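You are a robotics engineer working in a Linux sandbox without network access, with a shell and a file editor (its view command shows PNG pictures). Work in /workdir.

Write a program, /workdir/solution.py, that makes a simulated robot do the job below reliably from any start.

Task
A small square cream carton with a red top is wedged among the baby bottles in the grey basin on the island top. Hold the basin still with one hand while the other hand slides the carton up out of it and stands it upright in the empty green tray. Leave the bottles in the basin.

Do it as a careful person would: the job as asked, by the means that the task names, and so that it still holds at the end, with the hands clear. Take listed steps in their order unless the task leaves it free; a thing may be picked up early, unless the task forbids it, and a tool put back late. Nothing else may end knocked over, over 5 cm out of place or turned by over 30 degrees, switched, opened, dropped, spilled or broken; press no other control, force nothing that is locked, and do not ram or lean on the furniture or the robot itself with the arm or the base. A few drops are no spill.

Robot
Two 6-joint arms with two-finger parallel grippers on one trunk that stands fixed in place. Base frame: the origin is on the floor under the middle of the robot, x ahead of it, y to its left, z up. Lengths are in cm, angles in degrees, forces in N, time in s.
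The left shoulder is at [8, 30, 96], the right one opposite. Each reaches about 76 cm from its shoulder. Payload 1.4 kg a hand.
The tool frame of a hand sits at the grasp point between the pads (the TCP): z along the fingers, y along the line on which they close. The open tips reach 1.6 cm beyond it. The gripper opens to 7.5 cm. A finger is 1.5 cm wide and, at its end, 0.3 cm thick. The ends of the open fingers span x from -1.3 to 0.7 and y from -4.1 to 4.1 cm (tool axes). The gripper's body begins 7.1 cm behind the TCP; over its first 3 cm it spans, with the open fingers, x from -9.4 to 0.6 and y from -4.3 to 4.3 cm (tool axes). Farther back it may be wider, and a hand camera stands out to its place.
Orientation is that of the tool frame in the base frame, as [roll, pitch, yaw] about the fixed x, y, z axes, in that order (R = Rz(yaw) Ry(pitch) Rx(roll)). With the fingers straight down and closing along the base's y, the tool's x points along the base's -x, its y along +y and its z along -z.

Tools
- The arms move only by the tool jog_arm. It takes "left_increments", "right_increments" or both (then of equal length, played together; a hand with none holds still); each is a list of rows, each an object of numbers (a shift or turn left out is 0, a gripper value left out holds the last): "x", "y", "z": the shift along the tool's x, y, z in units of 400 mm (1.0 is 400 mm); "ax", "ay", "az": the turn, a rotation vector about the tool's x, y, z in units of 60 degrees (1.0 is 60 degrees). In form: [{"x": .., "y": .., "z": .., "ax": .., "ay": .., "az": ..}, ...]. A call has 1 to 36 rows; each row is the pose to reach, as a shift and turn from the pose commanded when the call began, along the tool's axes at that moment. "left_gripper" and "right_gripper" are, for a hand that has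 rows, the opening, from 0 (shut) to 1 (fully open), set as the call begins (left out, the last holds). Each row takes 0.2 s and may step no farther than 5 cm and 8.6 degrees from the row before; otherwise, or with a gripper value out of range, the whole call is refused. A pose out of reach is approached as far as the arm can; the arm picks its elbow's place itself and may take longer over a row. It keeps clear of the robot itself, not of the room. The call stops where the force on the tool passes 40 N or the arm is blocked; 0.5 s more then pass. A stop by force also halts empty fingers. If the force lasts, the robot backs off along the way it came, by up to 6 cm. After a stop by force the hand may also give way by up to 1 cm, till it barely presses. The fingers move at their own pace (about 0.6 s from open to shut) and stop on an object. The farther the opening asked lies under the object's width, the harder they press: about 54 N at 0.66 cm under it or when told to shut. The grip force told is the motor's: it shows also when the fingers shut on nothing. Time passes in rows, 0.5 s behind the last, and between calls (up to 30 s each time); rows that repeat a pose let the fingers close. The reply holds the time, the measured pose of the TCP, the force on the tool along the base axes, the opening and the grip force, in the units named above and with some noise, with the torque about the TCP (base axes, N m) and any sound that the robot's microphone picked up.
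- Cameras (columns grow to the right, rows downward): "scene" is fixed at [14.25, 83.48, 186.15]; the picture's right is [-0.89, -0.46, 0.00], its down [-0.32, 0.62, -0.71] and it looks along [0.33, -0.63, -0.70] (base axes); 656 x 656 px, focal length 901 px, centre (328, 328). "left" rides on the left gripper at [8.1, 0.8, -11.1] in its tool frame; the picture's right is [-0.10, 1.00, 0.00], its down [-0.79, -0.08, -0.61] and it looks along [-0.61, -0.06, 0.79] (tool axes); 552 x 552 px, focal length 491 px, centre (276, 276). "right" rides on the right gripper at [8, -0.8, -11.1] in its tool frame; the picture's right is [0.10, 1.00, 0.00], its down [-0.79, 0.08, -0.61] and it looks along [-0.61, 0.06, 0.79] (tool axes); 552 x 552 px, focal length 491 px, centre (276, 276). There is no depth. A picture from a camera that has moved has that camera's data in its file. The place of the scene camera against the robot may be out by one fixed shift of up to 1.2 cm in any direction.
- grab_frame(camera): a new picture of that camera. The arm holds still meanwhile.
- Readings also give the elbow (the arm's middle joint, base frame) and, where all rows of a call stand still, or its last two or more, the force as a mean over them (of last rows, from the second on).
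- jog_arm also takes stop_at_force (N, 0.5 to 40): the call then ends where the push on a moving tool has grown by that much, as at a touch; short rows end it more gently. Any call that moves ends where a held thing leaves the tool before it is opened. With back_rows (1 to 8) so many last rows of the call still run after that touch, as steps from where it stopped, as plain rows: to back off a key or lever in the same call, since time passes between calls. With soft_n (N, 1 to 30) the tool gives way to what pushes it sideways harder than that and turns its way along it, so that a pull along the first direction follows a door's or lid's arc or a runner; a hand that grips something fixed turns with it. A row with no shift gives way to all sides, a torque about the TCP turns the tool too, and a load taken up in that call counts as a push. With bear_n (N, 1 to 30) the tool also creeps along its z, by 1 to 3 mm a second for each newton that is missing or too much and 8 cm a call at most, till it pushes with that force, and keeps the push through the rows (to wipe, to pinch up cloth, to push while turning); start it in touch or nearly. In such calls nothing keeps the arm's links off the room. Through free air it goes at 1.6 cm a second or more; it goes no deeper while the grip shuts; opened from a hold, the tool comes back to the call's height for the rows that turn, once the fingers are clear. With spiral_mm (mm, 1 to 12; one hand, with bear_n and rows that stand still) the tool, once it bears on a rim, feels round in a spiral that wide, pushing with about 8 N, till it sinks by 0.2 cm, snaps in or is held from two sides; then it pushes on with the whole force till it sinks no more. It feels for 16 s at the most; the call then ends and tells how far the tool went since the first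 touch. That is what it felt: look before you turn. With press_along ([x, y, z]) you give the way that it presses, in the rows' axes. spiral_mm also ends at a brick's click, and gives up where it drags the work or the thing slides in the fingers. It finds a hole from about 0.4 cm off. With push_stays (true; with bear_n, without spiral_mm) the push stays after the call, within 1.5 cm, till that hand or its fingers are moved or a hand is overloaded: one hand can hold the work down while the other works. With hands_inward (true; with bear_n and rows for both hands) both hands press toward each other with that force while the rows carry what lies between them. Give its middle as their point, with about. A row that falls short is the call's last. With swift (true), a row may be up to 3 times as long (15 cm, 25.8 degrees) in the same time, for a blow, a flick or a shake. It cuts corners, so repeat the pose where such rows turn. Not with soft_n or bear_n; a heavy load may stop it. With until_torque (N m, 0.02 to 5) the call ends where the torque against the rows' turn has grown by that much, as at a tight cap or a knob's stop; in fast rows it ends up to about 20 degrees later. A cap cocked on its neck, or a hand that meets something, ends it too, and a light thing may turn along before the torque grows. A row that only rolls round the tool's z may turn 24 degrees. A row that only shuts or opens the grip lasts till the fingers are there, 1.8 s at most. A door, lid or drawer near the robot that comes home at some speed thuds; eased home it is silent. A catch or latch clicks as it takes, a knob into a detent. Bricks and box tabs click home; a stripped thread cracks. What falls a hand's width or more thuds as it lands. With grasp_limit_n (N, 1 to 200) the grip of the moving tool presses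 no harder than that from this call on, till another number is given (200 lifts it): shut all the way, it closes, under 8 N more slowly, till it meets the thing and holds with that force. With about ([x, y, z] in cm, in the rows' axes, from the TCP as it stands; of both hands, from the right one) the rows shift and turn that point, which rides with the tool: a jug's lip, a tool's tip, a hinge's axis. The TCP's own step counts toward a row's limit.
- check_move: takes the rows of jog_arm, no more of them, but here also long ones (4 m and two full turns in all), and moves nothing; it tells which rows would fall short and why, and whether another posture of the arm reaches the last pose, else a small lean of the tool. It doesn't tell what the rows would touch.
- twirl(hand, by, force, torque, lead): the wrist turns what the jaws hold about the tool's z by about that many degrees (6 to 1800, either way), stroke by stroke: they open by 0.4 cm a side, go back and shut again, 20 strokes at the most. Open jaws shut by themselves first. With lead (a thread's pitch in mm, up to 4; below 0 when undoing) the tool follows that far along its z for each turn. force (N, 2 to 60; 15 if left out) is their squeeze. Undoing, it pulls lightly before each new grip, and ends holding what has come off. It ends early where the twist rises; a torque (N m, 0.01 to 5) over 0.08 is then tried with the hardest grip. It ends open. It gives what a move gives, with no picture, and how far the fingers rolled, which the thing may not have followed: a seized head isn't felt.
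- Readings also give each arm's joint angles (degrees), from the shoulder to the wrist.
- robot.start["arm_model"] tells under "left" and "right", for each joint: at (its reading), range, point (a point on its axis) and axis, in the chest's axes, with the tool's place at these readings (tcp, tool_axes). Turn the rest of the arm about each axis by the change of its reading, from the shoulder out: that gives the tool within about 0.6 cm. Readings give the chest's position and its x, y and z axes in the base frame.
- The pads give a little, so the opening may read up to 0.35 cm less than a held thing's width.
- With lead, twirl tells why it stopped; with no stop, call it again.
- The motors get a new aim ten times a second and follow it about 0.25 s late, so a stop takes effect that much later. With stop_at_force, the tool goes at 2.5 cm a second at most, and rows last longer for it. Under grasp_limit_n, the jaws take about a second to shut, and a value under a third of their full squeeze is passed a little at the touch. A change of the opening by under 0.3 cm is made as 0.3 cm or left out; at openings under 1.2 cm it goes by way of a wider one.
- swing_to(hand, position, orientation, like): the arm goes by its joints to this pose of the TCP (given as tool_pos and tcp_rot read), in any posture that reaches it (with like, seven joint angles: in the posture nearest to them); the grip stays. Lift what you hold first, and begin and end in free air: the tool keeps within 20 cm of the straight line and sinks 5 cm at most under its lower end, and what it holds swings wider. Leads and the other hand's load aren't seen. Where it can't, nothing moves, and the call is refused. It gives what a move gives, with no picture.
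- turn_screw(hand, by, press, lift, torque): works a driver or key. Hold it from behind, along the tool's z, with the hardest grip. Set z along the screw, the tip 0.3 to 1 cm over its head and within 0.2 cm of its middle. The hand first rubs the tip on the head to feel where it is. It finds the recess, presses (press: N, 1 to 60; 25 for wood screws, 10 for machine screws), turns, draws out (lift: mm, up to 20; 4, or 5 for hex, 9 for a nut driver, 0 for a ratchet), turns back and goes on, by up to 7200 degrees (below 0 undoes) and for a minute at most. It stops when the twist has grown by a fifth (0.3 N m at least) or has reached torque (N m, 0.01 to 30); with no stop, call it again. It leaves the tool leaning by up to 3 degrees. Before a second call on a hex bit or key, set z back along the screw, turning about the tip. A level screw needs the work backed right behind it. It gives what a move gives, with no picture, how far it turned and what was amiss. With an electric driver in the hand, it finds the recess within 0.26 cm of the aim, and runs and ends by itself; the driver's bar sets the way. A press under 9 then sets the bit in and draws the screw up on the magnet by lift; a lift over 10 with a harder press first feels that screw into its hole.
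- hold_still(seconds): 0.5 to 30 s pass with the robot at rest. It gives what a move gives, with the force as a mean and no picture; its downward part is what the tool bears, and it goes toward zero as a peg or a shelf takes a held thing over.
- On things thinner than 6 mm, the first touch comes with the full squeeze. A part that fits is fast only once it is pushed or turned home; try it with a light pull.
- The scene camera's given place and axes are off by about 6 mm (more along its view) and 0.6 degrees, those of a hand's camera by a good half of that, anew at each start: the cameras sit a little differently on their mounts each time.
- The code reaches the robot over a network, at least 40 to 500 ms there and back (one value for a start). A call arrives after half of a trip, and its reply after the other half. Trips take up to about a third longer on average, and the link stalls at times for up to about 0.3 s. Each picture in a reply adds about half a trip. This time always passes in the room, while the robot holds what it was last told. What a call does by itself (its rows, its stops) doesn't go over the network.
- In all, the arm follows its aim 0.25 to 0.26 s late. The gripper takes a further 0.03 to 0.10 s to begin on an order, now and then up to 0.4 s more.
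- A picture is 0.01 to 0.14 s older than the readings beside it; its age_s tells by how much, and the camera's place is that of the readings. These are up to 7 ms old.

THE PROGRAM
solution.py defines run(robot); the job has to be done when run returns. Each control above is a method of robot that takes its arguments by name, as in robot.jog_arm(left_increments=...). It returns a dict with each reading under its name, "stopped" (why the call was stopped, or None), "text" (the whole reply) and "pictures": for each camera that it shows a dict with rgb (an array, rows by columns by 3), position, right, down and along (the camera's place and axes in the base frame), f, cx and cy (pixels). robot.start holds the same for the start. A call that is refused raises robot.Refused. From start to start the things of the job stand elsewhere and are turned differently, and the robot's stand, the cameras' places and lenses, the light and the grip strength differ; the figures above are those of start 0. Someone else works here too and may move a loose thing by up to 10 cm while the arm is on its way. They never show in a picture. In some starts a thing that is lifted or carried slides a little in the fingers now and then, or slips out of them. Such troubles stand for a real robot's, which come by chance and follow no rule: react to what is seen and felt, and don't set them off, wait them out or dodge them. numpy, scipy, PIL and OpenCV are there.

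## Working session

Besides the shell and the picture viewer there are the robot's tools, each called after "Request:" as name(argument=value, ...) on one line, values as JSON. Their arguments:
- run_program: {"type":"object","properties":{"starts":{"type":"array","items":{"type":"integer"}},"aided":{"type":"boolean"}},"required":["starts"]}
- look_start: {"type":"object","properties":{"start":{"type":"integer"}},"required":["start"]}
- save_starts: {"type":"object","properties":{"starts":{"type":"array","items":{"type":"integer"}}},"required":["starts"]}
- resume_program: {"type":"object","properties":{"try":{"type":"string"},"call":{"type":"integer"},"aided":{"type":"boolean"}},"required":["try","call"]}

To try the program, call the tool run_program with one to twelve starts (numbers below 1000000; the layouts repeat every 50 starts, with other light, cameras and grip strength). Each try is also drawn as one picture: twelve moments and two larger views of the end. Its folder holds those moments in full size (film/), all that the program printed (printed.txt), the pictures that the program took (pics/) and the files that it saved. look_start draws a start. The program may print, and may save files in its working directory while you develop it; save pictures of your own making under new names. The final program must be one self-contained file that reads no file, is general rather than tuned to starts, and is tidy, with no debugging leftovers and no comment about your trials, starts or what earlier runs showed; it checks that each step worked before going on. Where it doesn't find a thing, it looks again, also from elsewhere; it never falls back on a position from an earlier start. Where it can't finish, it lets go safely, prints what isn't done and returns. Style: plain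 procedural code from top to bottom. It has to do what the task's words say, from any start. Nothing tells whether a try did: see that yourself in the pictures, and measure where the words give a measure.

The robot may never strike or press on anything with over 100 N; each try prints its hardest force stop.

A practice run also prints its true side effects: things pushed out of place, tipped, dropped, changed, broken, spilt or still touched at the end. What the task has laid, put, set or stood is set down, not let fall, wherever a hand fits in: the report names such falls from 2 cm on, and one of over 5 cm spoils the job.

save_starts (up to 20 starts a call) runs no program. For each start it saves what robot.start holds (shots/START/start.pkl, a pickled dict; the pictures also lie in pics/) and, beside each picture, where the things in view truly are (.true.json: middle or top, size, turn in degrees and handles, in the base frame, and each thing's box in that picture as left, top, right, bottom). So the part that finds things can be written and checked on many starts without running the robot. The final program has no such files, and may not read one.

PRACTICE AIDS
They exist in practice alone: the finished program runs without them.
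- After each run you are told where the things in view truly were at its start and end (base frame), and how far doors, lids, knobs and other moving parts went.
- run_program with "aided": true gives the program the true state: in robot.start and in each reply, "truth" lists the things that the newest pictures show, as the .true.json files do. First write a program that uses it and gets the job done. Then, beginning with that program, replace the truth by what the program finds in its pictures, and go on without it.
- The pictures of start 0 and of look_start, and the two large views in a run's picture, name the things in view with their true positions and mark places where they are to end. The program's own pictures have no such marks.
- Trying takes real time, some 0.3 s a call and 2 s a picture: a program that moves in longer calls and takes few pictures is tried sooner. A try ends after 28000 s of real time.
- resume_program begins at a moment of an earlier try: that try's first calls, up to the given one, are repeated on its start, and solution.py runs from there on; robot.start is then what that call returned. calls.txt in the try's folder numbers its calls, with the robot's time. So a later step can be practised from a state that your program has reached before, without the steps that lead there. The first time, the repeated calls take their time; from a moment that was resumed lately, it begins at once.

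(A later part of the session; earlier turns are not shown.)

```bash
cd /workdir && cat src/c_see.py
```

```text
# ---------------------------------------------------------------- seeing

def colours(picture):
    blurred = cv2.GaussianBlur(picture['rgb'].astype(np.float32), (0, 0), 0.7)
    red, green, blue = cv2.split(blurred)
    return dict(any=np.log(blurred + 25), yellow=(np.minimum(red, green) - blue) / (red + 20),
                red=(red - np.maximum(green, blue)) / (red + 20), green=(green - red) / (green + 20))


def project(picture, points):
    offset = np.asarray(points) - picture['position']
    depth = offset @ picture['along']
    scale = picture['f'] / np.where(depth > 0.5, depth, np.nan)
    return np.stack([picture['cx'] + scale * (offset @ picture['right']),
                     picture['cy'] + scale * (offset @ picture['down'])], -1)


def at_height(picture, pixels, z):
    """Where the rays through these pixels meet a level plane."""
    x, y = np.moveaxis((np.asarray(pixels) - [picture['cx'], picture['cy']]) / picture['f'], -1, 0)
    rays = picture['along'] + np.multiply.outer(x, picture['right']) + np.multiply.outer(y, picture['down'])
    return picture['position'] + rays * ((z - picture['position'][2]) / rays[..., 2:])


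def flat_edge(picture, thing, outline, z, step):
    """Points on a level outline of a thing, and the edge's outward normals in the picture."""
    points, normals = outline_points(outline, z, step)
    pixels, along, outward = (project(picture, carried(thing, points + 0.05 * way))
                              for way in (0, np.cross(UP, normals), normals))
    across = (along - pixels)[:, ::-1] * [1, -1]
    across *= np.sign((across * (outward - pixels)).sum(1))[:, None]
    return points, across / np.linalg.norm(across, axis=1, keepdims=True)


def cap_edge(picture, carton):
    """Points on the cap's silhouette, and its outward normals in the picture."""
    rings = [(0.08, CAP_BOTTOM), (0, CAP_BOTTOM + 0.1), (0.03, CAP_TOP - 0.2), (0.2, CAP_TOP)]
    points = np.concatenate([outline_points((CAP_RADIUS - inset,) * 3, z, 0.17)[0] for inset, z in rings])
    pixels = np.nan_to_num(project(picture, carried(carton, points)))
    hull = cv2.convexHull(pixels.astype(np.float32), returnPoints=False)[:, 0]
    hull = np.append(hull, hull[0])
    way = np.r_[0, np.cumsum(np.linalg.norm(np.diff(pixels[hull], axis=0), axis=1) + 1e-6)]
    at = np.linspace(0, way[-1], 40, endpoint=False)
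    before, after, middle = (np.stack([np.interp((at + more) % way[-1], way, column[hull])
                                       for column in np.c_[pixels, points].T], 1) for more in (-1.5, 1.5, 0))
    across = (after - before)[:, 1::-1] * [1, -1]
    across *= np.sign((across * (middle[:, :2] - pixels.mean(0))).sum(1))[:, None]
    return middle[:, 2:], across / (np.linalg.norm(across, axis=1, keepdims=True) + 1e-9)


def edges_of(picture, things):
    """The things' edges as (thing, colour that changes there, points, normals in the picture)."""
    edges = []
    if 'basin' in things:
        edges += [('basin', 'any', *flat_edge(picture, things['basin'], np.subtract(RIM, inset), RIM_TOP, 0.6))
                  for inset in (0, LIP)]
    if 'carton' in things:
        edges += [('carton', 'red', *flat_edge(picture, things['carton'], RED_TOP, CARTON_TOP, 0.4)),
                  ('carton', 'yellow', *cap_edge(picture, things['carton']))]
    return edges


def edge_strengths(image, pixels, normals, span):
    """How clear an edge is at each pixel step from -span to span along the normals."""
    steps = np.arange(-span - 1, span + 2)
    profile = 0
    beside = (-4, -2, 0, 2, 4) if image.ndim == 3 else (-1.5, 0, 1.5)
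    for aside in beside:
        at = (pixels + aside * normals[:, ::-1] * [1, -1] - 0.5)[:, None] + steps[:, None] * normals[:, None]
        profile = profile + cv2.remap(image, at.astype(np.float32), None, cv2.INTER_LINEAR,
                                      borderMode=cv2.BORDER_REPLICATE) / len(beside)
    fall = (profile[:, :-2] - profile[:, 2:]) / 2
    if image.ndim == 3:
        change = np.linalg.norm(fall, axis=2)
        return change / (change + 0.02 + change.mean(1, keepdims=True))
    return 1.5 * np.maximum(fall, 0) ** 2 / (fall ** 2 + 0.05 ** 2)


def measure_edges(picture, images, model, x, span):
    """For the model's edge points in view: their strengths, their motion with each parameter, and their thing."""
    things, nudged = model(x), [model(x + 0.01 * unit) for unit in np.eye(len(x))]
    middle = np.array(picture['rgb'].shape[1::-1]) / 2
    strengths, motions, names = [np.zeros((0, 2 * span + 1))], [np.zeros((0, len(x)))], []
    for name, colour, points, normals in edges_of(picture, things):
        pixels = project(picture, carried(things[name], points))
        seen = np.isfinite(normals).all(1) & (np.abs(pixels - middle) < middle - 4).all(1)
        if seen.any():
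            moved = project(picture, carried(np.array([other[name] for other in nudged]), points[seen]))
            strengths.append(edge_strengths(images[colour], pixels[seen], normals[seen], span))
            motions.append(np.nan_to_num(((moved - pixels[seen]) * normals[seen]).sum(-1).T / 0.01))
            names += [name] * seen.sum()
    return np.concatenate(strengths), np.concatenate(motions), np.array(names)


def align(picture, images, model, x, sigma, spread, spans, seed=0):
    """Fits model(x), the things' poses, to the picture's edges: by random search, then by least squares.

    Returns x, the fit's score and, for each thing, the share of its edge points that lie on an edge.
    """
    random = np.random.default_rng(seed)
    for span in spans:
        strengths, motions, names = measure_edges(picture, images, model, x, span)
        if len(names) < 20:
            return x, 0, {}
        rows, step = np.arange(len(names)), np.zeros(len(x))
        if span > 5:
            scatter = np.linalg.inv(np.linalg.inv(spread) + motions.T @ motions / len(rows) / (span / 2.5) ** 2)
            for blur in np.geomspace(span / 5, 0.8, 7):
                wide = gaussian_filter1d(maximum_filter1d(strengths, 2 * int(blur) + 1, axis=1), blur, axis=1)
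                wide = np.pad(wide, ((0, 0), (1, 1)), constant_values=0.2)
                tries = np.vstack([step, random.multivariate_normal(step, scatter, 1500)])
                columns = np.clip(np.rint(tries @ motions.T).astype(int) + span + 1, 0, 2 * span + 2)
                scores = wide[rows, columns].sum(1) - 0.5 * (((x + tries) / sigma) ** 2).sum(1)
                best = tries[np.argsort(-scores)[:40]]
                step, scatter = best[:15].mean(0), 0.25 * scatter + np.cov(best.T)
        else:
            peak = (strengths * np.exp(-np.arange(-span, span + 1) ** 2 / 18)).argmax(1).clip(1, 2 * span - 1)
            before, top, after = (strengths[rows, peak + i] for i in (-1, 0, 1))
            found = peak - span + np.clip(0.5 * (before - after) / np.minimum(before - 2 * top + after, -1e-3), -1, 1)
            for _ in range(6):
                weights = np.clip(top - 0.25, 0, 1) / (1 + ((found - motions @ step) / 1.2) ** 2)
                step = np.linalg.solve(motions.T @ (motions * weights[:, None]) + np.diag(sigma ** -2.0),
                                       motions.T @ (weights * found) - x / sigma ** 2)
        x = x + step
    on_edge = (top > 0.4) & (np.abs(found - motions @ step) < 1.5)
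    score = weights.sum() - 0.5 * ((x / sigma) ** 2).sum()
    return x, score, {name: on_edge[names == name].mean() for name in set(names)}


def cap_pixels(images, size):
    """The middles of yellow spots, about size pixels wide, that have red around them; the likeliest first."""
    spots = []
    for least in (0.4, 0.28):
        yellow = ((images['yellow'] > least) & (images['red'] < 0.4)).astype(np.uint8)
        count, labels, stats, middles = cv2.connectedComponentsWithStats(
            cv2.morphologyEx(yellow, cv2.MORPH_OPEN, np.ones((3, 3))))
        for i in np.flatnonzero((stats[:, 4] > 0.12 * size ** 2) & (stats[:, 4] < 1.6 * size ** 2)):
            (x, y), near = middles[i].astype(int), int(1.2 * size)
            red = (images['red'][max(0, y - near):y + near, max(0, x - near):x + near] > least + 0.1).sum() / size ** 2
            if red > 0.08 and all(np.linalg.norm(middles[i] - other) > size / 2 for _, other in spots):
                spots.append((min(red, 0.6) * images['yellow'][labels == i].mean() ** 2, middles[i] + 0.5))
    return [middle for _, middle in sorted(spots, key=lambda spot: -spot[0])]


def fit_hand_view(picture, side, read, things):
    """Finds, from a hand camera's picture, the offsets of the arm's joint readings and where basin and carton are."""
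    images, joints = colours(picture), inverse(side, read)[0]
    in_basin = np.linalg.inv(things['basin']) @ things['carton']
    sigma = np.array([1, 0.7, 1.2, 2, 2, 3, 0.2, 0.2, 0.2, 1.5, 1.5, 2, 0.4, 0.4, 3])

    def in_room(x):
        basin = things['basin'] @ placed(x[9:12])
        return dict(basin=basin, carton=basin @ in_basin @ placed(x[12:]))

    def model(x):
        as_read = read @ np.linalg.inv(forward(side, joints + x[:6]) @ shift(x[6:9]))
        return {name: as_read @ thing for name, thing in in_room(x).items()}

    def cap_at(x):
        return project(picture, carried(model(x)['carton'], [(CAP_BOTTOM + CAP_TOP) / 2 * UP]))[0]

    zero = np.zeros(len(sigma))
    slopes = np.stack([(cap_at(0.01 * unit) - cap_at(zero)) / 0.01 for unit in np.eye(len(sigma))], 1)
    spread = np.linalg.inv(slopes.T @ slopes / 9 + np.diag(sigma ** -2.0))
    distance = np.linalg.norm(things['carton'][:3, 3] + CAP_TOP * UP - picture['position'])
    guesses = [spread @ slopes.T @ (pixel - cap_at(zero)) / 9
               for pixel in cap_pixels(images, 2 * CAP_RADIUS * picture['f'] / distance)]
    fits = [align(picture, images, model, guess, sigma, spread, (30, 12, 5, 5, 5), seed)
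            for guess in [x for x in guesses if np.linalg.norm(x / sigma) < 5][:2] for seed in range(3)]
    x, _, shares = max(fits, key=lambda fit: fit[1], default=(zero, 0, {}))
    DEBUG('fit', picture, model(x), x, shares, [round(f[1]) for f in fits])
    if shares.get('basin', 0) < 0.38 or shares.get('carton', 0) < 0.35:
        return None
    return x[:6], in_room(x)


def in_workspace(point):
    return 25 < point[0] < 95 and abs(point[1]) < 60


def find_basin(picture):
    """The poses of the basin and of the carton in it, from the scene camera, or None."""
    images, fits = colours(picture), []
    sigma = np.array([1, 1, 5, 0.5, 0.5, 3])
    size = 2 * CAP_RADIUS * picture['f'] * picture['along'][2] / (CAP_TOP - picture['position'][2])
    caps = [at_height(picture, pixel, (CAP_BOTTOM + CAP_TOP) / 2) for pixel in cap_pixels(images, size)]
    for cap in [cap for cap in caps if in_workspace(cap)][:3]:
        cartons = [placed([cap[0], cap[1], yaw]) for yaw in range(0, 360, 5)]
        support = []
        for carton in cartons:
            basin = carton @ np.linalg.inv(placed(SLOT))
            points, normals = flat_edge(picture, basin, np.subtract(RIM, LIP / 2), RIM_TOP, 1.0)
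            strengths = edge_strengths(images['any'], project(picture, carried(basin, points)), normals, 9)
            support.append(strengths[:, :9].max(1).sum() + strengths[:, 10:].max(1).sum())
        peaks = np.flatnonzero(support == maximum_filter1d(support, 5, mode='wrap'))
        for i in sorted(peaks, key=lambda i: -support[i])[:4]:
            def model(x, carton=cartons[i]):
                return dict(basin=carton @ placed(x[:3]) @ np.linalg.inv(placed(SLOT)),
                            carton=carton @ placed(x[:3]) @ placed(x[3:]))
            x, score, shares = align(picture, images, model, np.zeros(6), sigma, np.diag(sigma ** 2), (14, 5, 5))
            fits.append((score, shares, model(x)))
    _, shares, things = max(fits, key=lambda fit: fit[0], default=(0, {}, None))
    DEBUG('fit', picture, things or {}, '', shares, [round(f[0]) for f in fits])
    return things if shares.get('basin', 0) > 0.28 and shares.get('carton', 0) > 0.3 else None


def find_standing_carton(picture, floor):
    """The pose of the carton where it stands upright on a surface at that height, or None."""
    images, fits, sigma = colours(picture), [], np.array([0.7, 0.7, 15, 0.3])
    middle = (CAP_BOTTOM + CAP_TOP) / 2 + floor - BASIN_FLOOR
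    far = np.linalg.norm(at_height(picture, [picture['cx'], picture['cy']], middle) - picture['position'])
    for pixel in cap_pixels(images, 2 * CAP_RADIUS * picture['f'] / (far if picture['along'][2] < -0.5 else 25))[:3]:
        cap = at_height(picture, pixel, middle)
        for yaw in (0, 30, 60) * bool(in_workspace(cap)):
            def model(x, carton=shift(cap - (CAP_BOTTOM + CAP_TOP) / 2 * UP) @ turn('z', yaw)):
                return dict(carton=carton @ placed(x) @ shift(x[3] * UP))
            x, score, shares = align(picture, images, model, np.zeros(4), sigma, np.diag(sigma ** 2), (10, 5, 5))
            fits.append((score, shares, model(x)))
    _, shares, things = max(fits, key=lambda fit: fit[0], default=(0, {}, None))
    DEBUG('fit', picture, things or {}, 'standing', shares, [round(f[0]) for f in fits])
    return things['carton'] if shares.get('carton', 0) > 0.5 else None


def tray_support(rays, places, blur):
    """How well trays at these places fit the outline of a green patch: it lies on their silhouette or within it."""
    offsets = rays - places[:, None, None, :2]
    cos, sin = (part(np.radians(places[:, 2, None, None])) for part in (np.cos, np.sin))
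    local = np.stack([cos * offsets[..., 0] + sin * offsets[..., 1], cos * offsets[..., 1] - sin * offsets[..., 0]], -1)
    beyond = outside(local, TRAY).min(1)
    return (np.exp(-(beyond / blur) ** 2) - np.clip(beyond / blur - 1, 0, 2)).mean(1)


def find_tray(picture):
    """The pose of the green tray from the scene camera, and the share of it that is in view; or None and 0."""
    image = colours(picture)
    green = cv2.morphologyEx((image['green'] > 0.16).astype(np.uint8), cv2.MORPH_OPEN, np.ones((3, 3)))
    count, labels, stats, middles = cv2.connectedComponentsWithStats(green)
    levels, random, found = np.linspace(ISLAND_TOP, TRAY_TOP, 5), np.random.default_rng(0), []
    spots = at_height(picture, middles, levels[2])
    for i in [i for i in range(1, count) if stats[i, 4] > 800 and in_workspace(spots[i])]:
        near = [j for j in range(1, count) if stats[j, 4] > 150 and np.linalg.norm(spots[j] - spots[i]) < 16]
        patch = np.isin(labels, near).astype(np.uint8)
        border = np.concatenate(cv2.findContours(patch, cv2.RETR_EXTERNAL, cv2.CHAIN_APPROX_NONE)[0])[:, 0] + 0.5
        rays = np.array([at_height(picture, border[::len(border) // 120 + 1], z)[:, :2] for z in levels])
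        places = np.stack(combinations(spots[i, 0] + np.arange(-6, 7, 1.5), spots[i, 1] + np.arange(-6, 7, 1.5),
                                       np.arange(0, 180, 12.0)), 1)
        for blur in (1.2, 0.8, 0.5, 0.35, 0.25, 0.25):
            support = tray_support(rays, places, blur)
            best = places[np.argsort(-support)[:12]]
            places = np.vstack([best, np.repeat(best, 40, 0) + random.normal(size=(480, 3)) * blur * [0.5, 0.5, 4]])
        corners = np.concatenate([outline_points(TRAY, z, 1)[0] for z in levels[[0, -1]]])
        hull = cv2.convexHull(project(picture, carried(placed(best[0]), corners)).astype(np.float32))
        share = patch.sum() / cv2.contourArea(hull)
        DEBUG('tray', best[0], round(support.max(), 2), round(share, 2))
        if support.max() > 0.3 and share < 1.15:
            found.append((placed(best[0]), share))
    return max(found, key=lambda one: one[1], default=(None, 0))
```

```bash
cd /workdir && cat src/d_move.py dev/debug.py src/e_job.py
```

```text
# ---------------------------------------------------------------- moving

def read_pose(arm):
    reading, name = arm['reading'], arm['name']
    return pose(reading[name + '_tool_pos'],
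                Rotation.from_euler('xyz', reading[name + '_tcp_rot'], degrees=True).as_matrix())


def joints_of(arm):
    """The arm's true joint angles: its readings, put right by the offsets that its camera has shown."""
    return inverse(arm['side'], read_pose(arm))[0] + arm['offsets']


def pose_of(arm):
    return forward(arm['side'], joints_of(arm))


def width_of(arm):
    return arm['reading'][arm['name'] + '_width']


def jog(robot, arm, path, opening=None, lag=None, **options):
    """One call through true joint angles, aimed beyond them by the joints' present lag, or by one to come."""
    side, name = arm['side'], arm['name']
    lags = arm['lag'] if lag is None else np.linspace(arm['lag'], lag, len(path) + 1)[1:]
    aims = forward(side, path - arm['offsets'] + lags)
    relative = np.linalg.inv(arm['aim']) @ aims
    numbers = np.c_[relative[:, :3, 3] / 40, Rotation.from_matrix(relative[:, :3, :3]).as_rotvec(degrees=True) / 60]
    options[name + '_increments'] = [dict(zip(('x', 'y', 'z', 'ax', 'ay', 'az'), row)) for row in numbers.tolist()]
    if opening is not None:
        options[name + '_gripper'] = opening / FULL_OPENING
    before = joints_of(arm)
    arm['reading'] = reply = robot.jog_arm(**options)
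    stopped = reply['stopped'] or ('out of reach' if 'out of reach' in reply['text'] else None)
    arm['aim'] = read_pose(arm) if stopped else aims[-1]
    arm['lag'] = inverse(side, arm['aim'])[0] - inverse(side, read_pose(arm))[0]
    DEBUG('jog', arm, path, before, options)
    return stopped


def follow(robot, arm, path, step=2.5, rows_a_call=34, **options):
    """Takes the arm along true joint angles at about step cm a row. Returns why it was stopped, if it was."""
    corners = np.vstack([joints_of(arm), path])
    way = np.maximum(np.linalg.norm(np.diff(forward(arm['side'], corners)[:, :3, 3], axis=0), axis=1) / step,
                     np.linalg.norm(np.diff(corners, axis=0), axis=1) / (2 * step))
    way = np.r_[0, np.cumsum(way + 1e-6)]
    at = np.linspace(0, way[-1], int(np.ceil(way[-1])) + 1)[1:]
    rows = np.stack([np.interp(at, way, column) for column in corners.T], 1)
    for part in np.array_split(rows, int(np.ceil(len(rows) / rows_a_call))):
        stopped = jog(robot, arm, np.vstack([part, part[-1]]), **options)
        if stopped:
            return stopped
    return None


def straight(arm, goal, start=None):
    """Joint angles along the straight line to a pose."""
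    start = pose_of(arm) if start is None else start
    swing = Rotation.from_matrix(goal[:3, :3] @ start[:3, :3].T).as_rotvec()
    t = np.linspace(0, 1, 9)[1:, None]
    axes = Rotation.from_rotvec(t * swing).as_matrix() @ start[:3, :3]
    return inverse(arm['side'], pose(start[:3, 3] * (1 - t) + goal[:3, 3] * t, axes))[0]


def go(robot, arm, path, step=2.5, **options):
    """Follows a path through what should be free air."""
    stopped = follow(robot, arm, path, step, **options)
    if stopped:
        raise Unfinished(f"the {arm['name']} hand was stopped on its way ({stopped})")


def settle(robot, arm, goal, tolerance=0.2):
    """Works off what the soft joints leave between the hand and its goal."""
    for _ in range(3):
        if np.linalg.norm(pose_of(arm)[:3, 3] - goal[:3, 3]) < tolerance:
            break
        go(robot, arm, inverse(arm['side'], goal)[0])


def travel(robot, arm, goal, things, opening):
    """Takes the empty hand over the things to a pose."""
    path = route(arm['side'], joints_of(arm), inverse(arm['side'], goal)[0], things, opening)
    go(robot, arm, path, 3, opening=opening)


def set_grip(robot, arm, opening, **options):
    jog(robot, arm, np.array([joints_of(arm)] * 3), opening, **options)


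def raise_arm(robot, arm):
    """Brings the hand straight up from where it starts, to its waiting pose well above the island."""
    x, y, z = pose_of(arm)[:3, 3]
    arm['waiting'] = aimed([x, y, 120], heading_to(arm['side'], [x, y]), 55)
    path = straight(arm, aimed([x, y, 100], 0, 10)) if z < 98 else np.zeros((0, 6))
    go(robot, arm, np.vstack([path, inverse(arm['side'], arm['waiting'])[0]]), 3, opening=FULL_OPENING)


def balls_of(arm):
    return arm_balls(arm['side'], joints_of(arm)[None], width_of(arm))


def picture_from(robot, camera):
    reply = robot.grab_frame(camera=camera)
    DEBUG('shot', camera, reply)
    return reply['pictures'][camera]


def hand_picture(robot, arm):
    """A picture of the hand's camera, with the camera's place put right by the arm's offsets."""
    picture, correction = dict(picture_from(robot, arm['name'])), pose_of(arm) @ np.linalg.inv(read_pose(arm))
    picture['position'] = carried(correction, [picture['position']])[0]
    for axis in ('right', 'down', 'along'):
        picture[axis] = correction[:3, :3] @ picture[axis]
    return picture


import pickle
LOG=[]
np.set_printoptions(precision=2,suppress=True,linewidth=200)
OUT=open('trace.txt','w')
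def say(*a):
    print(*a,file=OUT,flush=True)
def DEBUG(kind,*a):
    if kind=='jog':
        arm,path,before,options=a; r=arm['reading']; n=arm['name']; T=pose_of(arm); G=forward(arm['side'],path[-1])
        extra=[l for l in r['text'].split('\n') if not l.startswith(('left_','right_','time','chest')) and 'joints allow' not in l]
        d=path[-1]-np.vstack([before,path])[max(-5,-len(path)-1)]
        JOGS.append((n,path,before,joints_of(arm),arm['lag'],arm['offsets'],width_of(arm),r[n+'_grip_force'])); pickle.dump(JOGS,open('jogs.pkl','wb'))
        say(f"t{r['time']:.1f}",n[0],len(path),*[f'{k[-7:]}={v:.2f}' for k,v in options.items() if 'incr' not in k and k!='press_along'],'at',np.round(T[:3,3],1),'err',np.round(T[:3,3]-G[:3,3],1),
            'lag',np.round(arm['lag'],1),'dq',np.round(d).astype(int),'Fz',r[n+'_wrist_force'][2],'w',r[n+'_width'],r[n+'_grip_force'],r['stopped'] or '',' '.join(extra)[:200])
    elif kind=='fit':
        pic,things,x,shares,scores=a
        say('fit',x,{str(k):round(float(v),2) for k,v in shares.items()},scores)
        im=pic['rgb'].copy()
        for name,_,P,_ in edges_of(pic,things):
            for u,v in project(pic,carried(things[name],P)):
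                if np.isfinite(u) and abs(u)<2000 and abs(v)<2000: cv2.circle(im,(int(u),int(v)),1,(0,255,0),-1)
        LOG.append(1); cv2.imwrite(f'fit{len(LOG)}.png',im[::-1,::-1,::-1] if im.shape[0]<600 else im[...,::-1])
    elif kind=='truth':
        tag,r=a; o=[]
        for t in r.get('truth') or []:
            if t['name'] in('bottle basin','tablet tray','lid') and 'centre' in t: o+=[t['name'][:3],t['centre'],int(t['yaw']),t['tilt']]
        say('   truth',tag,*o)
    elif kind=='shot':
        cam,r=a
        if r.get('truth'): DEBUG('truth',cam,r)
        else: say('   shot',cam)
    elif kind=='keep':
        KEPT.append(a); pickle.dump(KEPT,open('kept.pkl','wb'))
    else: say(kind,*a)
KEPT=[]
JOGS=[]
# ---------------------------------------------------------------- the job

def look_at_basin(robot, arm, other, things, distance):
    """Looks at the basin from close by, which also shows the arm's offsets. Returns the things as this arm sees them."""
    for aside in (0, 20, -20):
        cap = things['carton'][:3, 3] + CAP_TOP * UP
        travel(robot, arm, plan_view(arm['side'], things, cap, balls_of(other), distance, aside), things, FULL_OPENING)
        fit = fit_hand_view(picture_from(robot, arm['name']), arm['side'], read_pose(arm), things)
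        if fit:
            arm['offsets'], seen = fit
            return dict(seen, tray=shift((seen['carton'] - things['carton'])[:3, 3]) @ things['tray'])
    raise Unfinished(f"the {arm['name']} hand's camera didn't find the basin")


def look_at_tray(robot, arm, other, things):
    middle = things['tray'][:3, 3] + TRAY_FLOOR * UP
    travel(robot, arm, plan_view(arm['side'], things, middle, balls_of(other), 32), things, FULL_OPENING)
    tray, share = find_tray(hand_picture(robot, arm))
    DEBUG('tray was', things['tray'][:2, 3])
    return tray if share > 0.6 else things['tray']


def hold_basin(robot, arm, things):
    pinch = plan_hold(arm['side'], things)
    travel(robot, arm, before_pinch(pinch), things, HOLD_OPENING)
    settle(robot, arm, before_pinch(pinch), 0.4)
    go(robot, arm, straight(arm, pinch), 1.2)
    settle(robot, arm, pinch, 0.3)
    set_grip(robot, arm, 0, grasp_limit_n=HOLD_FORCE)
    if not 0.2 < width_of(arm) < 3.2:
        raise Unfinished("the basin's rim wasn't caught")


def release_basin(robot, arm, things):
    set_grip(robot, arm, HOLD_OPENING)
    go(robot, arm, straight(arm, before_pinch(pose_of(arm))), 1.5)
    travel(robot, arm, arm['waiting'], things, HOLD_OPENING)


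def holds_cap(arm):
    return abs(width_of(arm) - 2 * CAP_RADIUS) < 0.45


def grip_cap(robot, arm, other, things):
    side = arm['side']
    grip = plan_pick(side, things, balls_of(other))[0]
    DEBUG('grip', grip[:3, 3], tilt_of(grip))
    travel(robot, arm, above(grip, 3.5), things, PICK_OPENING)
    settle(robot, arm, above(grip, 3.5), 0.4)
    go(robot, arm, straight(arm, above(grip, 0.8)), 0.8)
    settle(robot, arm, above(grip, 0.8), 0.25)
    set_grip(robot, arm, TOUCH_OPENING)
    for depth in (0.4, 1.0, 1.6):
        go(robot, arm, inverse(side, shift(-depth * UP) @ grip)[0], 0.5)
        if depth > 0.5 and pose_of(arm)[2, 3] > grip[2, 3] - depth + 0.45:
            break
    set_grip(robot, arm, 0, grasp_limit_n=PICK_FORCE)
    if not holds_cap(arm):
        raise Unfinished("the carton's cap wasn't caught")


def run(robot):
    arms = {side: dict(name=name, side=side, reading=robot.start, offsets=np.zeros(6), lag=np.zeros(6))
            for side, name in ((1, 'left'), (-1, 'right'))}
    picture = robot.start['pictures']['scene']
    scene = dict(find_basin(picture), tray=find_tray(picture)[0])
    for arm in arms.values():
        arm['aim'] = read_pose(arm)
        raise_arm(robot, arm)
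    side = max(arms, key=lambda side: plan_pick(side, scene)[1] + 0.02 * side * scene['tray'][1, 3])
    picker, holder = arms[side], arms[-side]
    things = look_at_basin(robot, picker, holder, scene, 22)
    things['tray'] = look_at_tray(robot, picker, holder, things)
    travel(robot, picker, picker['waiting'], things, FULL_OPENING)
    picture_from(robot, 'scene')
    beside = look_at_basin(robot, holder, picker, scene, 26)
    hold_basin(robot, holder, beside)
    things = dict(look_at_basin(robot, picker, holder, things, 20), tray=things['tray'])
    grip_cap(robot, picker, holder, things)
    picture_from(robot, 'scene')
    lift, across, lower = plan_carry(side, things, pose_of(picker))
    jog(robot, picker, np.linspace(lift[0], lift[1], 6), lag=LOAD_SAG)
    go(robot, picker, lift[2:], 1.5, rows_a_call=7)
    picture_from(robot, 'scene'); picture_from(robot, picker['name'])
    holding = gap(balls_of(holder), arm_balls(side, np.r_[across[::3], lower[::3]], PICK_OPENING))[0] > 3
    if not holding:
        release_basin(robot, holder, beside)
    go(robot, picker, np.r_[across, lower[:7]], 2, rows_a_call=14)
    picture_from(robot, 'scene'); picture_from(robot, picker['name'])
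    go(robot, picker, lower[7:-1], 1.2)
    down = forward(side, lower[-1])
    settle(robot, picker, shift(UP) @ down, 0.4)
    goal = inverse(side, shift(-0.3 * UP) @ down)[0]
    jog(robot, picker, np.linspace(joints_of(picker), goal, 4))
    jog(robot, picker, np.array([goal] * 8), lag=np.zeros(6))
    picture_from(robot, 'scene')
    set_grip(robot, picker, FULL_OPENING)
    go(robot, picker, straight(picker, shift(3 * UP) @ pose_of(picker) @ shift(-6 * UP)), 1.5)
    things['carton'] = shift(down[:3, 3] * [1, 1, 0])
    travel(robot, picker, picker['waiting'], things, FULL_OPENING)
    if holding:
        release_basin(robot, holder, beside)
    picture = picture_from(robot, 'scene')
    carton, tray = find_standing_carton(picture, TRAY_FLOOR), find_tray(picture)[0]
    DEBUG('end', None if carton is None or tray is None else (np.linalg.inv(tray) @ carton)[:3, 3])
```

```bash
cd /workdir && ls runs/009_start5 runs/009_start5/pics runs/009_start5/film; cut -c1-260 runs/009_start5/trace.txt | tail -32
```

```text
runs/009_start5:
calls.txt
film
film.png
fit1.png
fit2.png
fit3.png
fit4.png
jogs.pkl
pics
printed.txt
solution.py
trace.txt

runs/009_start5/film:
00_0s.png
01_7s.png
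02_15s.png
03_20s.png
04_27s.png
05_32s.png
06_32s.png
07_40s.png
08_45s.png
09_52s.png
10_55s.png
11_60s.png

runs/009_start5/pics:
000_left.json
000_left.png
000_right.json
000_right.png
000_scene.json
000_scene.png
005_left.json
005_left.png
008_left.json
008_left.png
010_scene.json
010_scene.png
012_right.json
012_right.png
022_left.json
022_left.png
032_scene.json
032_scene.png
t7.1 r 13 gripper=1.00 at [ 30.5 -30.  119.5] err [ 0.2 -0.1 -0.5] lag [ 0.3 -0.4 -0.5  0.   0.3  0.2] dq [ 0 -9 -8 -2  0  0] Fz -2.3 w 7.49 0.0  
t11.5 l 15 gripper=1.00 at [ 50.   -2.6 111.9] err [-0.   0.1  1. ] lag [ 0.1 -0.   1.2 -1.1 -0.5 -0.1] dq [ 7 11 -6 -5 -2 -2] Fz -4.3 w 7.49 0.1  
   truth left bot [47.6, -5.4, 97.1] -45 0 lid [56.4, -7.9, 104.4] -135 0 tab [73.9, 7.6, 93.0] -162 0
fit [ 0.7   0.06  0.4   3.49  2.69 -6.19 -0.07 -0.02 -0.02 -1.55  1.81 -0.35 -0.02 -0.56  0.52] {'basin': 0.81, 'carton': 0.49} [20, 20, 20, 60, 60, 60]
t15.2 l 11 gripper=1.00 at [ 60.2  18.  101.2] err [-0.4 -0.5  0.3] lag [-0.4  2.  -1.9  1.1 -0.7 -0.5] dq [-6  7  0  0 -3 -2] Fz 0.6 w 7.49 0.0  
   truth left bot [47.6, -5.4, 97.1] -45 0 tab [73.9, 7.6, 93.0] -162 0 lid [56.4, -7.9, 104.4] -135 0
tray [73.33  8.68 18.42] 0.34 0.93
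tray was [73.3   8.73]
t19.3 l 15 gripper=1.00 at [ 31.4  29.9 120. ] err [ 0.7 -0.1  0. ] lag [-0.1  0.1 -0.4  0.8  0.5  0.4] dq [ -2 -14   6   5   4   5] Fz 2.6 w 7.49 0.0  
   truth scene bot [47.6, -5.4, 97.1] -45 0 lid [56.4, -7.9, 104.4] -135 0
t22.7 r 11 gripper=1.00 at [ 43.1 -11.5 115.5] err [-0.6 -0.   0.6] lag [-0.1  0.8 -0.8 -0.2  0.2 -0. ] dq [ 9 12 -8 -1  3  4] Fz -4.8 w 7.49 0.2  
   truth right bot [47.6, -5.4, 97.1] -45 0 lid [56.4, -7.9, 104.4] -135 0 tab [73.9, 7.6, 93.0] -162 0
fit [ 0.19 -0.08  0.19 -3.1   0.69  1.22  0.13 -0.    0.05  1.59  2.36  0.63 -0.45 -0.33  0.41] {'basin': 0.95, 'carton': 0.79} [83, 83, 83, 10, 14, 12]
t27.0 r 10 gripper=0.53 at [ 43.3 -19.  109.6] err [ 0.4 -0.1  0.4] lag [-0.   0.7 -0.1  0.4 -0.3  0.4] dq [-5  1  1  6 -1 16] Fz -2.7 w 4.0 0.0  
t28.1 r 2 at [ 42.9 -18.9 109.1] err [ 0.  -0.  -0.1] lag [ 0.   0.4  0.   0.2 -0.3  0.4] dq [0 0 1 1 0 0] Fz 1.9 w 4.0 0.1  
t31.2 r 12 at [ 44.5 -19.  102.2] err [ 0.   0.2 -0.4] lag [-0.3 -0.5  0.6 -0.5 -0.6 -0.3] dq [ 0  0  5 -5  0  0] Fz 1.2 w 4.0 0.1  
t32.4 r 2 at [ 44.6 -19.  102.4] err [ 0.   0.1 -0.2] lag [-0.3 -0.6  0.3 -0.2 -0.3 -0.5] dq [ 0 -1  1 -1  0 -1] Fz 1.4 w 4.0 0.1  
t36.1 r 3 limit_n=15.00 gripper=0.00 at [ 44.6 -19.  102.4] err [0. 0. 0.] lag [-0.2 -0.7  0.4 -0.1 -0.1 -0.5] dq [0 0 0 0 0 0] Fz 1.2 w 1.04 27.2  
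t39.9 l 15 gripper=1.00 at [ 49.5  -0.5 111.4] err [-0.2  0.4  0.5] lag [-0.   0.7 -0.3  0.1 -0.5 -0.3] dq [ 7 11 -8 -3 -2 -2] Fz 3.0 w 7.49 0.0  
   truth left bot [47.6, -5.5, 97.1] -45 0 lid [56.4, -8.0, 104.4] -135 0 tab [73.9, 7.6, 93.0] -162 0
fit [ 0.23 -0.02  0.46  3.66  2.87 -6.28 -0.05 -0.01 -0.04 -0.15  0.56  0.01 -0.04 -0.02  0.42] {'basin': 0.84, 'carton': 0.6} [70, 70, 70]
grip [ 55.31  -6.25 104.55] 75.0
t45.4 l 19 gripper=0.73 at [ 54.   -5.6 108.4] err [ 0.  -0.1  0.3] lag [-0.   0.5  0.7 -0.7 -0.1  0.3] dq [ 1  8  3 -5  2  1] Fz 2.5 w 5.51 0.1  
t47.3 l 6 at [ 54.9  -6.2 105.5] err [-0.1 -0.1  0.1] lag [-0.1  0.7  0.7 -0.7  0.   0.2] dq [ 0  2  1 -3  0  0] Fz 1.1 w 5.51 0.0  
t48.8 l 3 gripper=0.52 at [ 54.9  -6.1 105.5] err [0. 0. 0.] lag [-0.1  0.7  0.8 -0.9  0.1  0.2] dq [0 0 0 0 0 0] Fz 1.2 w 3.9 0.0  
t50.3 l 4 at [ 55.2  -6.2 104.1] err [-0.1  0.1 -0.1] lag [-0.2  0.9  0.2 -0.7 -0.2  0.1] dq [ 0  1  1 -2  0  0] Fz 2.6 w 3.9 0.1  
t51.6 l 3 at [ 55.4  -6.4 104. ] err [ 0.1 -0.1  0.4] lag [-0.2  0.9  0.7 -0.4 -0.2  0.1] dq [ 0  1  0 -1  0  0] Fz 2.7 w 3.9 0.0  
t53.1 l 4 at [ 55.6  -6.4 103.8] err [ 0.3 -0.1  0.9] lag [-0.2  1.1  0.6  1.6 -0.2  0. ] dq [ 0  0  1 -1  0  0] Fz 3.1 w 3.9 0.1  
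t55.1 l 3 limit_n=25.00 gripper=0.00 at [ 55.6  -6.4 103.9] err [0.1 0.  0.1] lag [-0.2  1.1  0.4  2.  -0.5  0.1] dq [0 0 0 0 0 0] Fz 3.4 w 2.65 21.9  
   truth scene bot [47.6, -5.5, 97.1] -45 0 lid [56.5, -7.9, 104.4] -135 1 tab [73.9, 7.6, 93.0] -162 0
t57.5 l 6 at [ 55.6  -6.4 104.6] err [-0.2  0.  -0.3] lag [-0.2 -1.3 -1.9 -3.3 -0.2  0. ] dq [ 0  0 -2  3  0  0] Fz -6.4 w 2.65 22.3  
t59.7 l 8 at [ 56.3  -7.2 111.3] err [0.8 0.  3.1] lag [0. 0. 0. 0. 0. 0.] dq [ 0  0 -5  6  0  0] Fz -0.4 w 0.52 0.1 stopped in row 6 (left hand): the held thing left the tool; the commanded pose is now the measured one stopped in row 6 (left hand): the held t
```

```bash
cd /workdir && cut -c1-260 runs/009_start9/trace.txt | tail -22; for k in 0 14 7 8 11 15; do echo == $k; grep -E "^(tray|end|grip)" runs/009_start$k/trace.txt; grep "truth" runs/009_start$k/trace.txt | tail -1; done
```

```text
   truth scene bot [56.1, 16.5, 97.1] -135 0 lid [53.7, 7.7, 104.4] 135 0 tab [64.1, -18.1, 93.0] 7 0
t21.2 l 12 gripper=1.00 at [ 39.1   8.4 113.1] err [-0.2  0.3  0.2] lag [-0.   0.3 -0.5 -0.5 -0.  -0.2] dq [11  8 -2 -3  7  7] Fz -4.2 w 7.51 0.0  
   truth left bot [56.1, 16.5, 97.1] -135 0 lid [53.7, 7.7, 104.4] 135 0 tab [64.1, -18.1, 93.0] 7 0
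fit [-0.21  0.29  0.82  1.26  0.68  0.21  0.02 -0.    0.02 -0.1  -0.09 -1.04 -0.41 -0.67 -0.46] {'carton': 0.61, 'basin': 0.81} [90, 91, 90, 30, 30, 30]
t25.5 l 10 gripper=0.53 at [ 40.2  19.3 109.5] err [ 0.3 -0.1  0.2] lag [-0.2  0.5 -0.5  0.5 -0.4  0.5] dq [-8  4 -2  7 -6 12] Fz -3.8 w 4.01 0.0  
t28.4 l 11 at [ 41.6  19.6 102.6] err [ 0. -0.  0.] lag [-0.1 -0.1  0.3 -0.4 -0.4 -0.2] dq [ 0  0  5 -5  0  0] Fz 0.9 w 4.01 0.1  
t31.7 l 3 limit_n=15.00 gripper=0.00 at [ 41.3  19.8 102.4] err [-0.3  0.1 -0.2] lag [ 0.  -0.  -0.1 -0.6 -0.1  1. ] dq [0 0 0 0 0 0] Fz 0.7 w 1.02 24.8  
t35.0 r 13 gripper=1.00 at [ 45.5   1.3 111.6] err [-0.2 -0.4  0.6] lag [ 0.   0.3 -0.1 -0.  -0.1 -0.2] dq [ 9  7 -4 -2  0  0] Fz -6.8 w 7.51 0.0  
   truth right bot [56.4, 16.3, 97.1] -134 0 lid [53.9, 7.5, 104.4] 135 0 tab [64.1, -18.1, 93.0] 7 0
fit [-0.1   0.43  1.1   1.92  0.12  1.78  0.02  0.    0.02  0.09  0.13  0.69  0.01 -0.07 -0.18] {'carton': 0.83, 'basin': 0.82} [134, 134, 134, 35, 34, 34]
grip [ 51.99   6.37 104.49] 77.50000000000001
t39.5 r 13 gripper=0.73 at [ 50.7   5.3 108.4] err [-0.2 -0.   0.4] lag [-0.2  0.9 -0.3 -0.1 -0.5 -0.4] dq [ -1   4   8 -14  -2  -1] Fz 1.7 w 5.51 0.0  
t40.5 r 2 at [ 50.8   5.3 108. ] err [-0.  0.  0.] lag [-0.2  1.  -0.5  0.2 -0.3 -0.5] dq [0 1 0 0 0 0] Fz 1.5 w 5.51 0.1  
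t42.2 r 5 at [ 51.9   6.2 105.4] err [0.2 0.  0.2] lag [-0.   0.7  0.4 -0.6 -0.1 -0.4] dq [ 0  3  1 -4  0  0] Fz 1.7 w 5.51 0.1  
t43.6 r 3 gripper=0.52 at [ 51.9   6.2 105.4] err [-0.  0. -0.] lag [-0.   0.7  0.4 -0.6  0.  -0.3] dq [0 0 0 0 0 0] Fz 1.3 w 3.91 0.0  
t45.3 r 5 at [ 52.1   6.4 104.1] err [0.1 0.  0. ] lag [ 0.1  0.4  1.  -1.1  0.2 -0.2] dq [ 0  1  1 -2  0  0] Fz 1.2 w 3.91 0.0  
t46.8 r 4 at [ 52.2   6.3 103.9] err [ 0.2 -0.   0.4] lag [ 0.2  0.5  0.8  0.   0.2 -0.1] dq [ 0  0  1 -2  0  0] Fz 3.1 w 3.91 0.0  
t48.2 r 4 at [ 52.1   6.5 103.8] err [0.1 0.1 0.9] lag [ 0.1  1.   0.8  1.1  0.1 -0.1] dq [0 1 1 0 0 0] Fz 1.9 w 3.91 0.1  
t50.1 r 3 limit_n=25.00 gripper=0.00 at [ 52.    6.6 103.9] err [-0.   0.1  0.1] lag [-0.   1.   0.6  1.7  0.1 -0.2] dq [0 0 0 0 0 0] Fz 2.4 w 2.62 26.4  
   truth scene bot [56.4, 16.3, 97.1] -134 0 lid [53.9, 7.5, 104.4] 136 0 tab [64.1, -18.1, 93.0] 7 0
t52.4 r 6 at [ 52.2   6.7 104.8] err [-0.1 -0.1 -0.1] lag [-0.  -1.2 -1.6 -3.6 -0.   0. ] dq [ 0  0 -2  2  0  0] Fz -6.6 w 2.62 26.2  
t54.4 r 6 at [ 52.7   6.8 112.1] err [0.5 0.4 2.3] lag [0. 0. 0. 0. 0. 0.] dq [ 0 -1 -5  6  0  0] Fz 0.0 w 0.0 18.3 stopped in row 4 (right hand): the held thing left the tool; the commanded pose is now the measured one stopped in row 4 (right hand): the held 
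== 0
tray [ 54.54  -8.92 130.53] 0.44 0.89
tray [ 58.01 -12.29 133.  ] 0.54 0.96
tray was [ 56.05 -10.4 ]
grip [ 64.61  19.98 104.61] 72.5
tray [ 53.83  -9.66 132.17] 0.34 0.21
end [-0.88 -0.66 -0.49]
   truth scene bot [72.5, 24.5, 97.1] -180 0 lid [57.3, -12.1, 104.0] 53 0 tab [57.1, -12.0, 93.0] -49 0
== 14
tray [ 60.94 -17.26 134.83] 0.5 0.93
tray [ 61.54 -17.76 135.97] 0.52 0.97
tray was [ 60.67 -17.41]
grip [ 64.36  14.22 104.43] 80.00000000000001
tray [ 61.16 -17.63 134.31] 0.28 0.6
end None
   truth scene bot [72.7, 19.3, 97.1] 180 0 lid [61.0, -15.6, 104.0] 45 0 tab [61.4, -16.8, 93.0] -46 0
== 7
tray [ 41.9  -19.35  -4.29] 0.64 0.96
tray [ 40.12 -20.49  -4.18] 0.44 0.94
tray was [ 39.54 -22.12]
grip [ 49.39   4.77 104.55] 75.0
tray [ 41.87 -19.27  -5.26] 0.55 0.79
end [-2.08  0.97 -0.04]
   truth scene bot [57.6, 9.8, 97.1] -180 0 lid [38.2, -19.6, 104.0] 67 0 tab [40.1, -20.9, 93.0] 176 0
== 8
tray [ 65.54 -17.54   7.48] 0.55 0.96
tray [ 62.38 -18.64   8.61] 0.53 0.94
tray was [ 62.99 -19.5 ]
grip [ 53.27   7.92 104.49] 77.50000000000001
tray [ 65.04 -17.24   7.84] 0.39 0.72
end [-0.33 -0.69  0.12]
   truth scene bot [58.2, 18.0, 97.1] -135 0 lid [64.2, -17.6, 104.0] 100 0 tab [65.1, -17.2, 93.0] -172 0
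== 11
tray [ 62.89 -14.69 154.01] 0.88 1.0
tray [ 63.95 -15.33 154.91] 0.27 0.95
tray was [ 63.53 -15.75]
grip [ 43.7    3.92 104.49] 77.50000000000001
tray [ 62.84 -14.7  153.98] 0.59 0.76
end [ 1.9  -0.06  0.12]
   truth scene bot [47.4, 12.7, 97.1] -135 0 lid [62.5, -14.3, 104.0] 94 0 tab [64.3, -15.4, 93.0] 154 0
== 15
tray [ 63.54 -29.8   48.75] 0.49 0.92
tray [ 63.4  -31.57  48.09] 0.38 0.94
tray was [ 63.46 -31.06]
grip [ 50.4   -2.35 104.49] 77.50000000000001
tray [ 63.38 -31.21  47.21] 0.33 0.67
end [ 0.77 -0.31 -0.44]
   truth scene bot [52.2, 8.0, 97.1] -134 0 lid [63.8, -30.6, 104.0] 75 0 tab [62.9, -30.2, 93.0] -131 0
```

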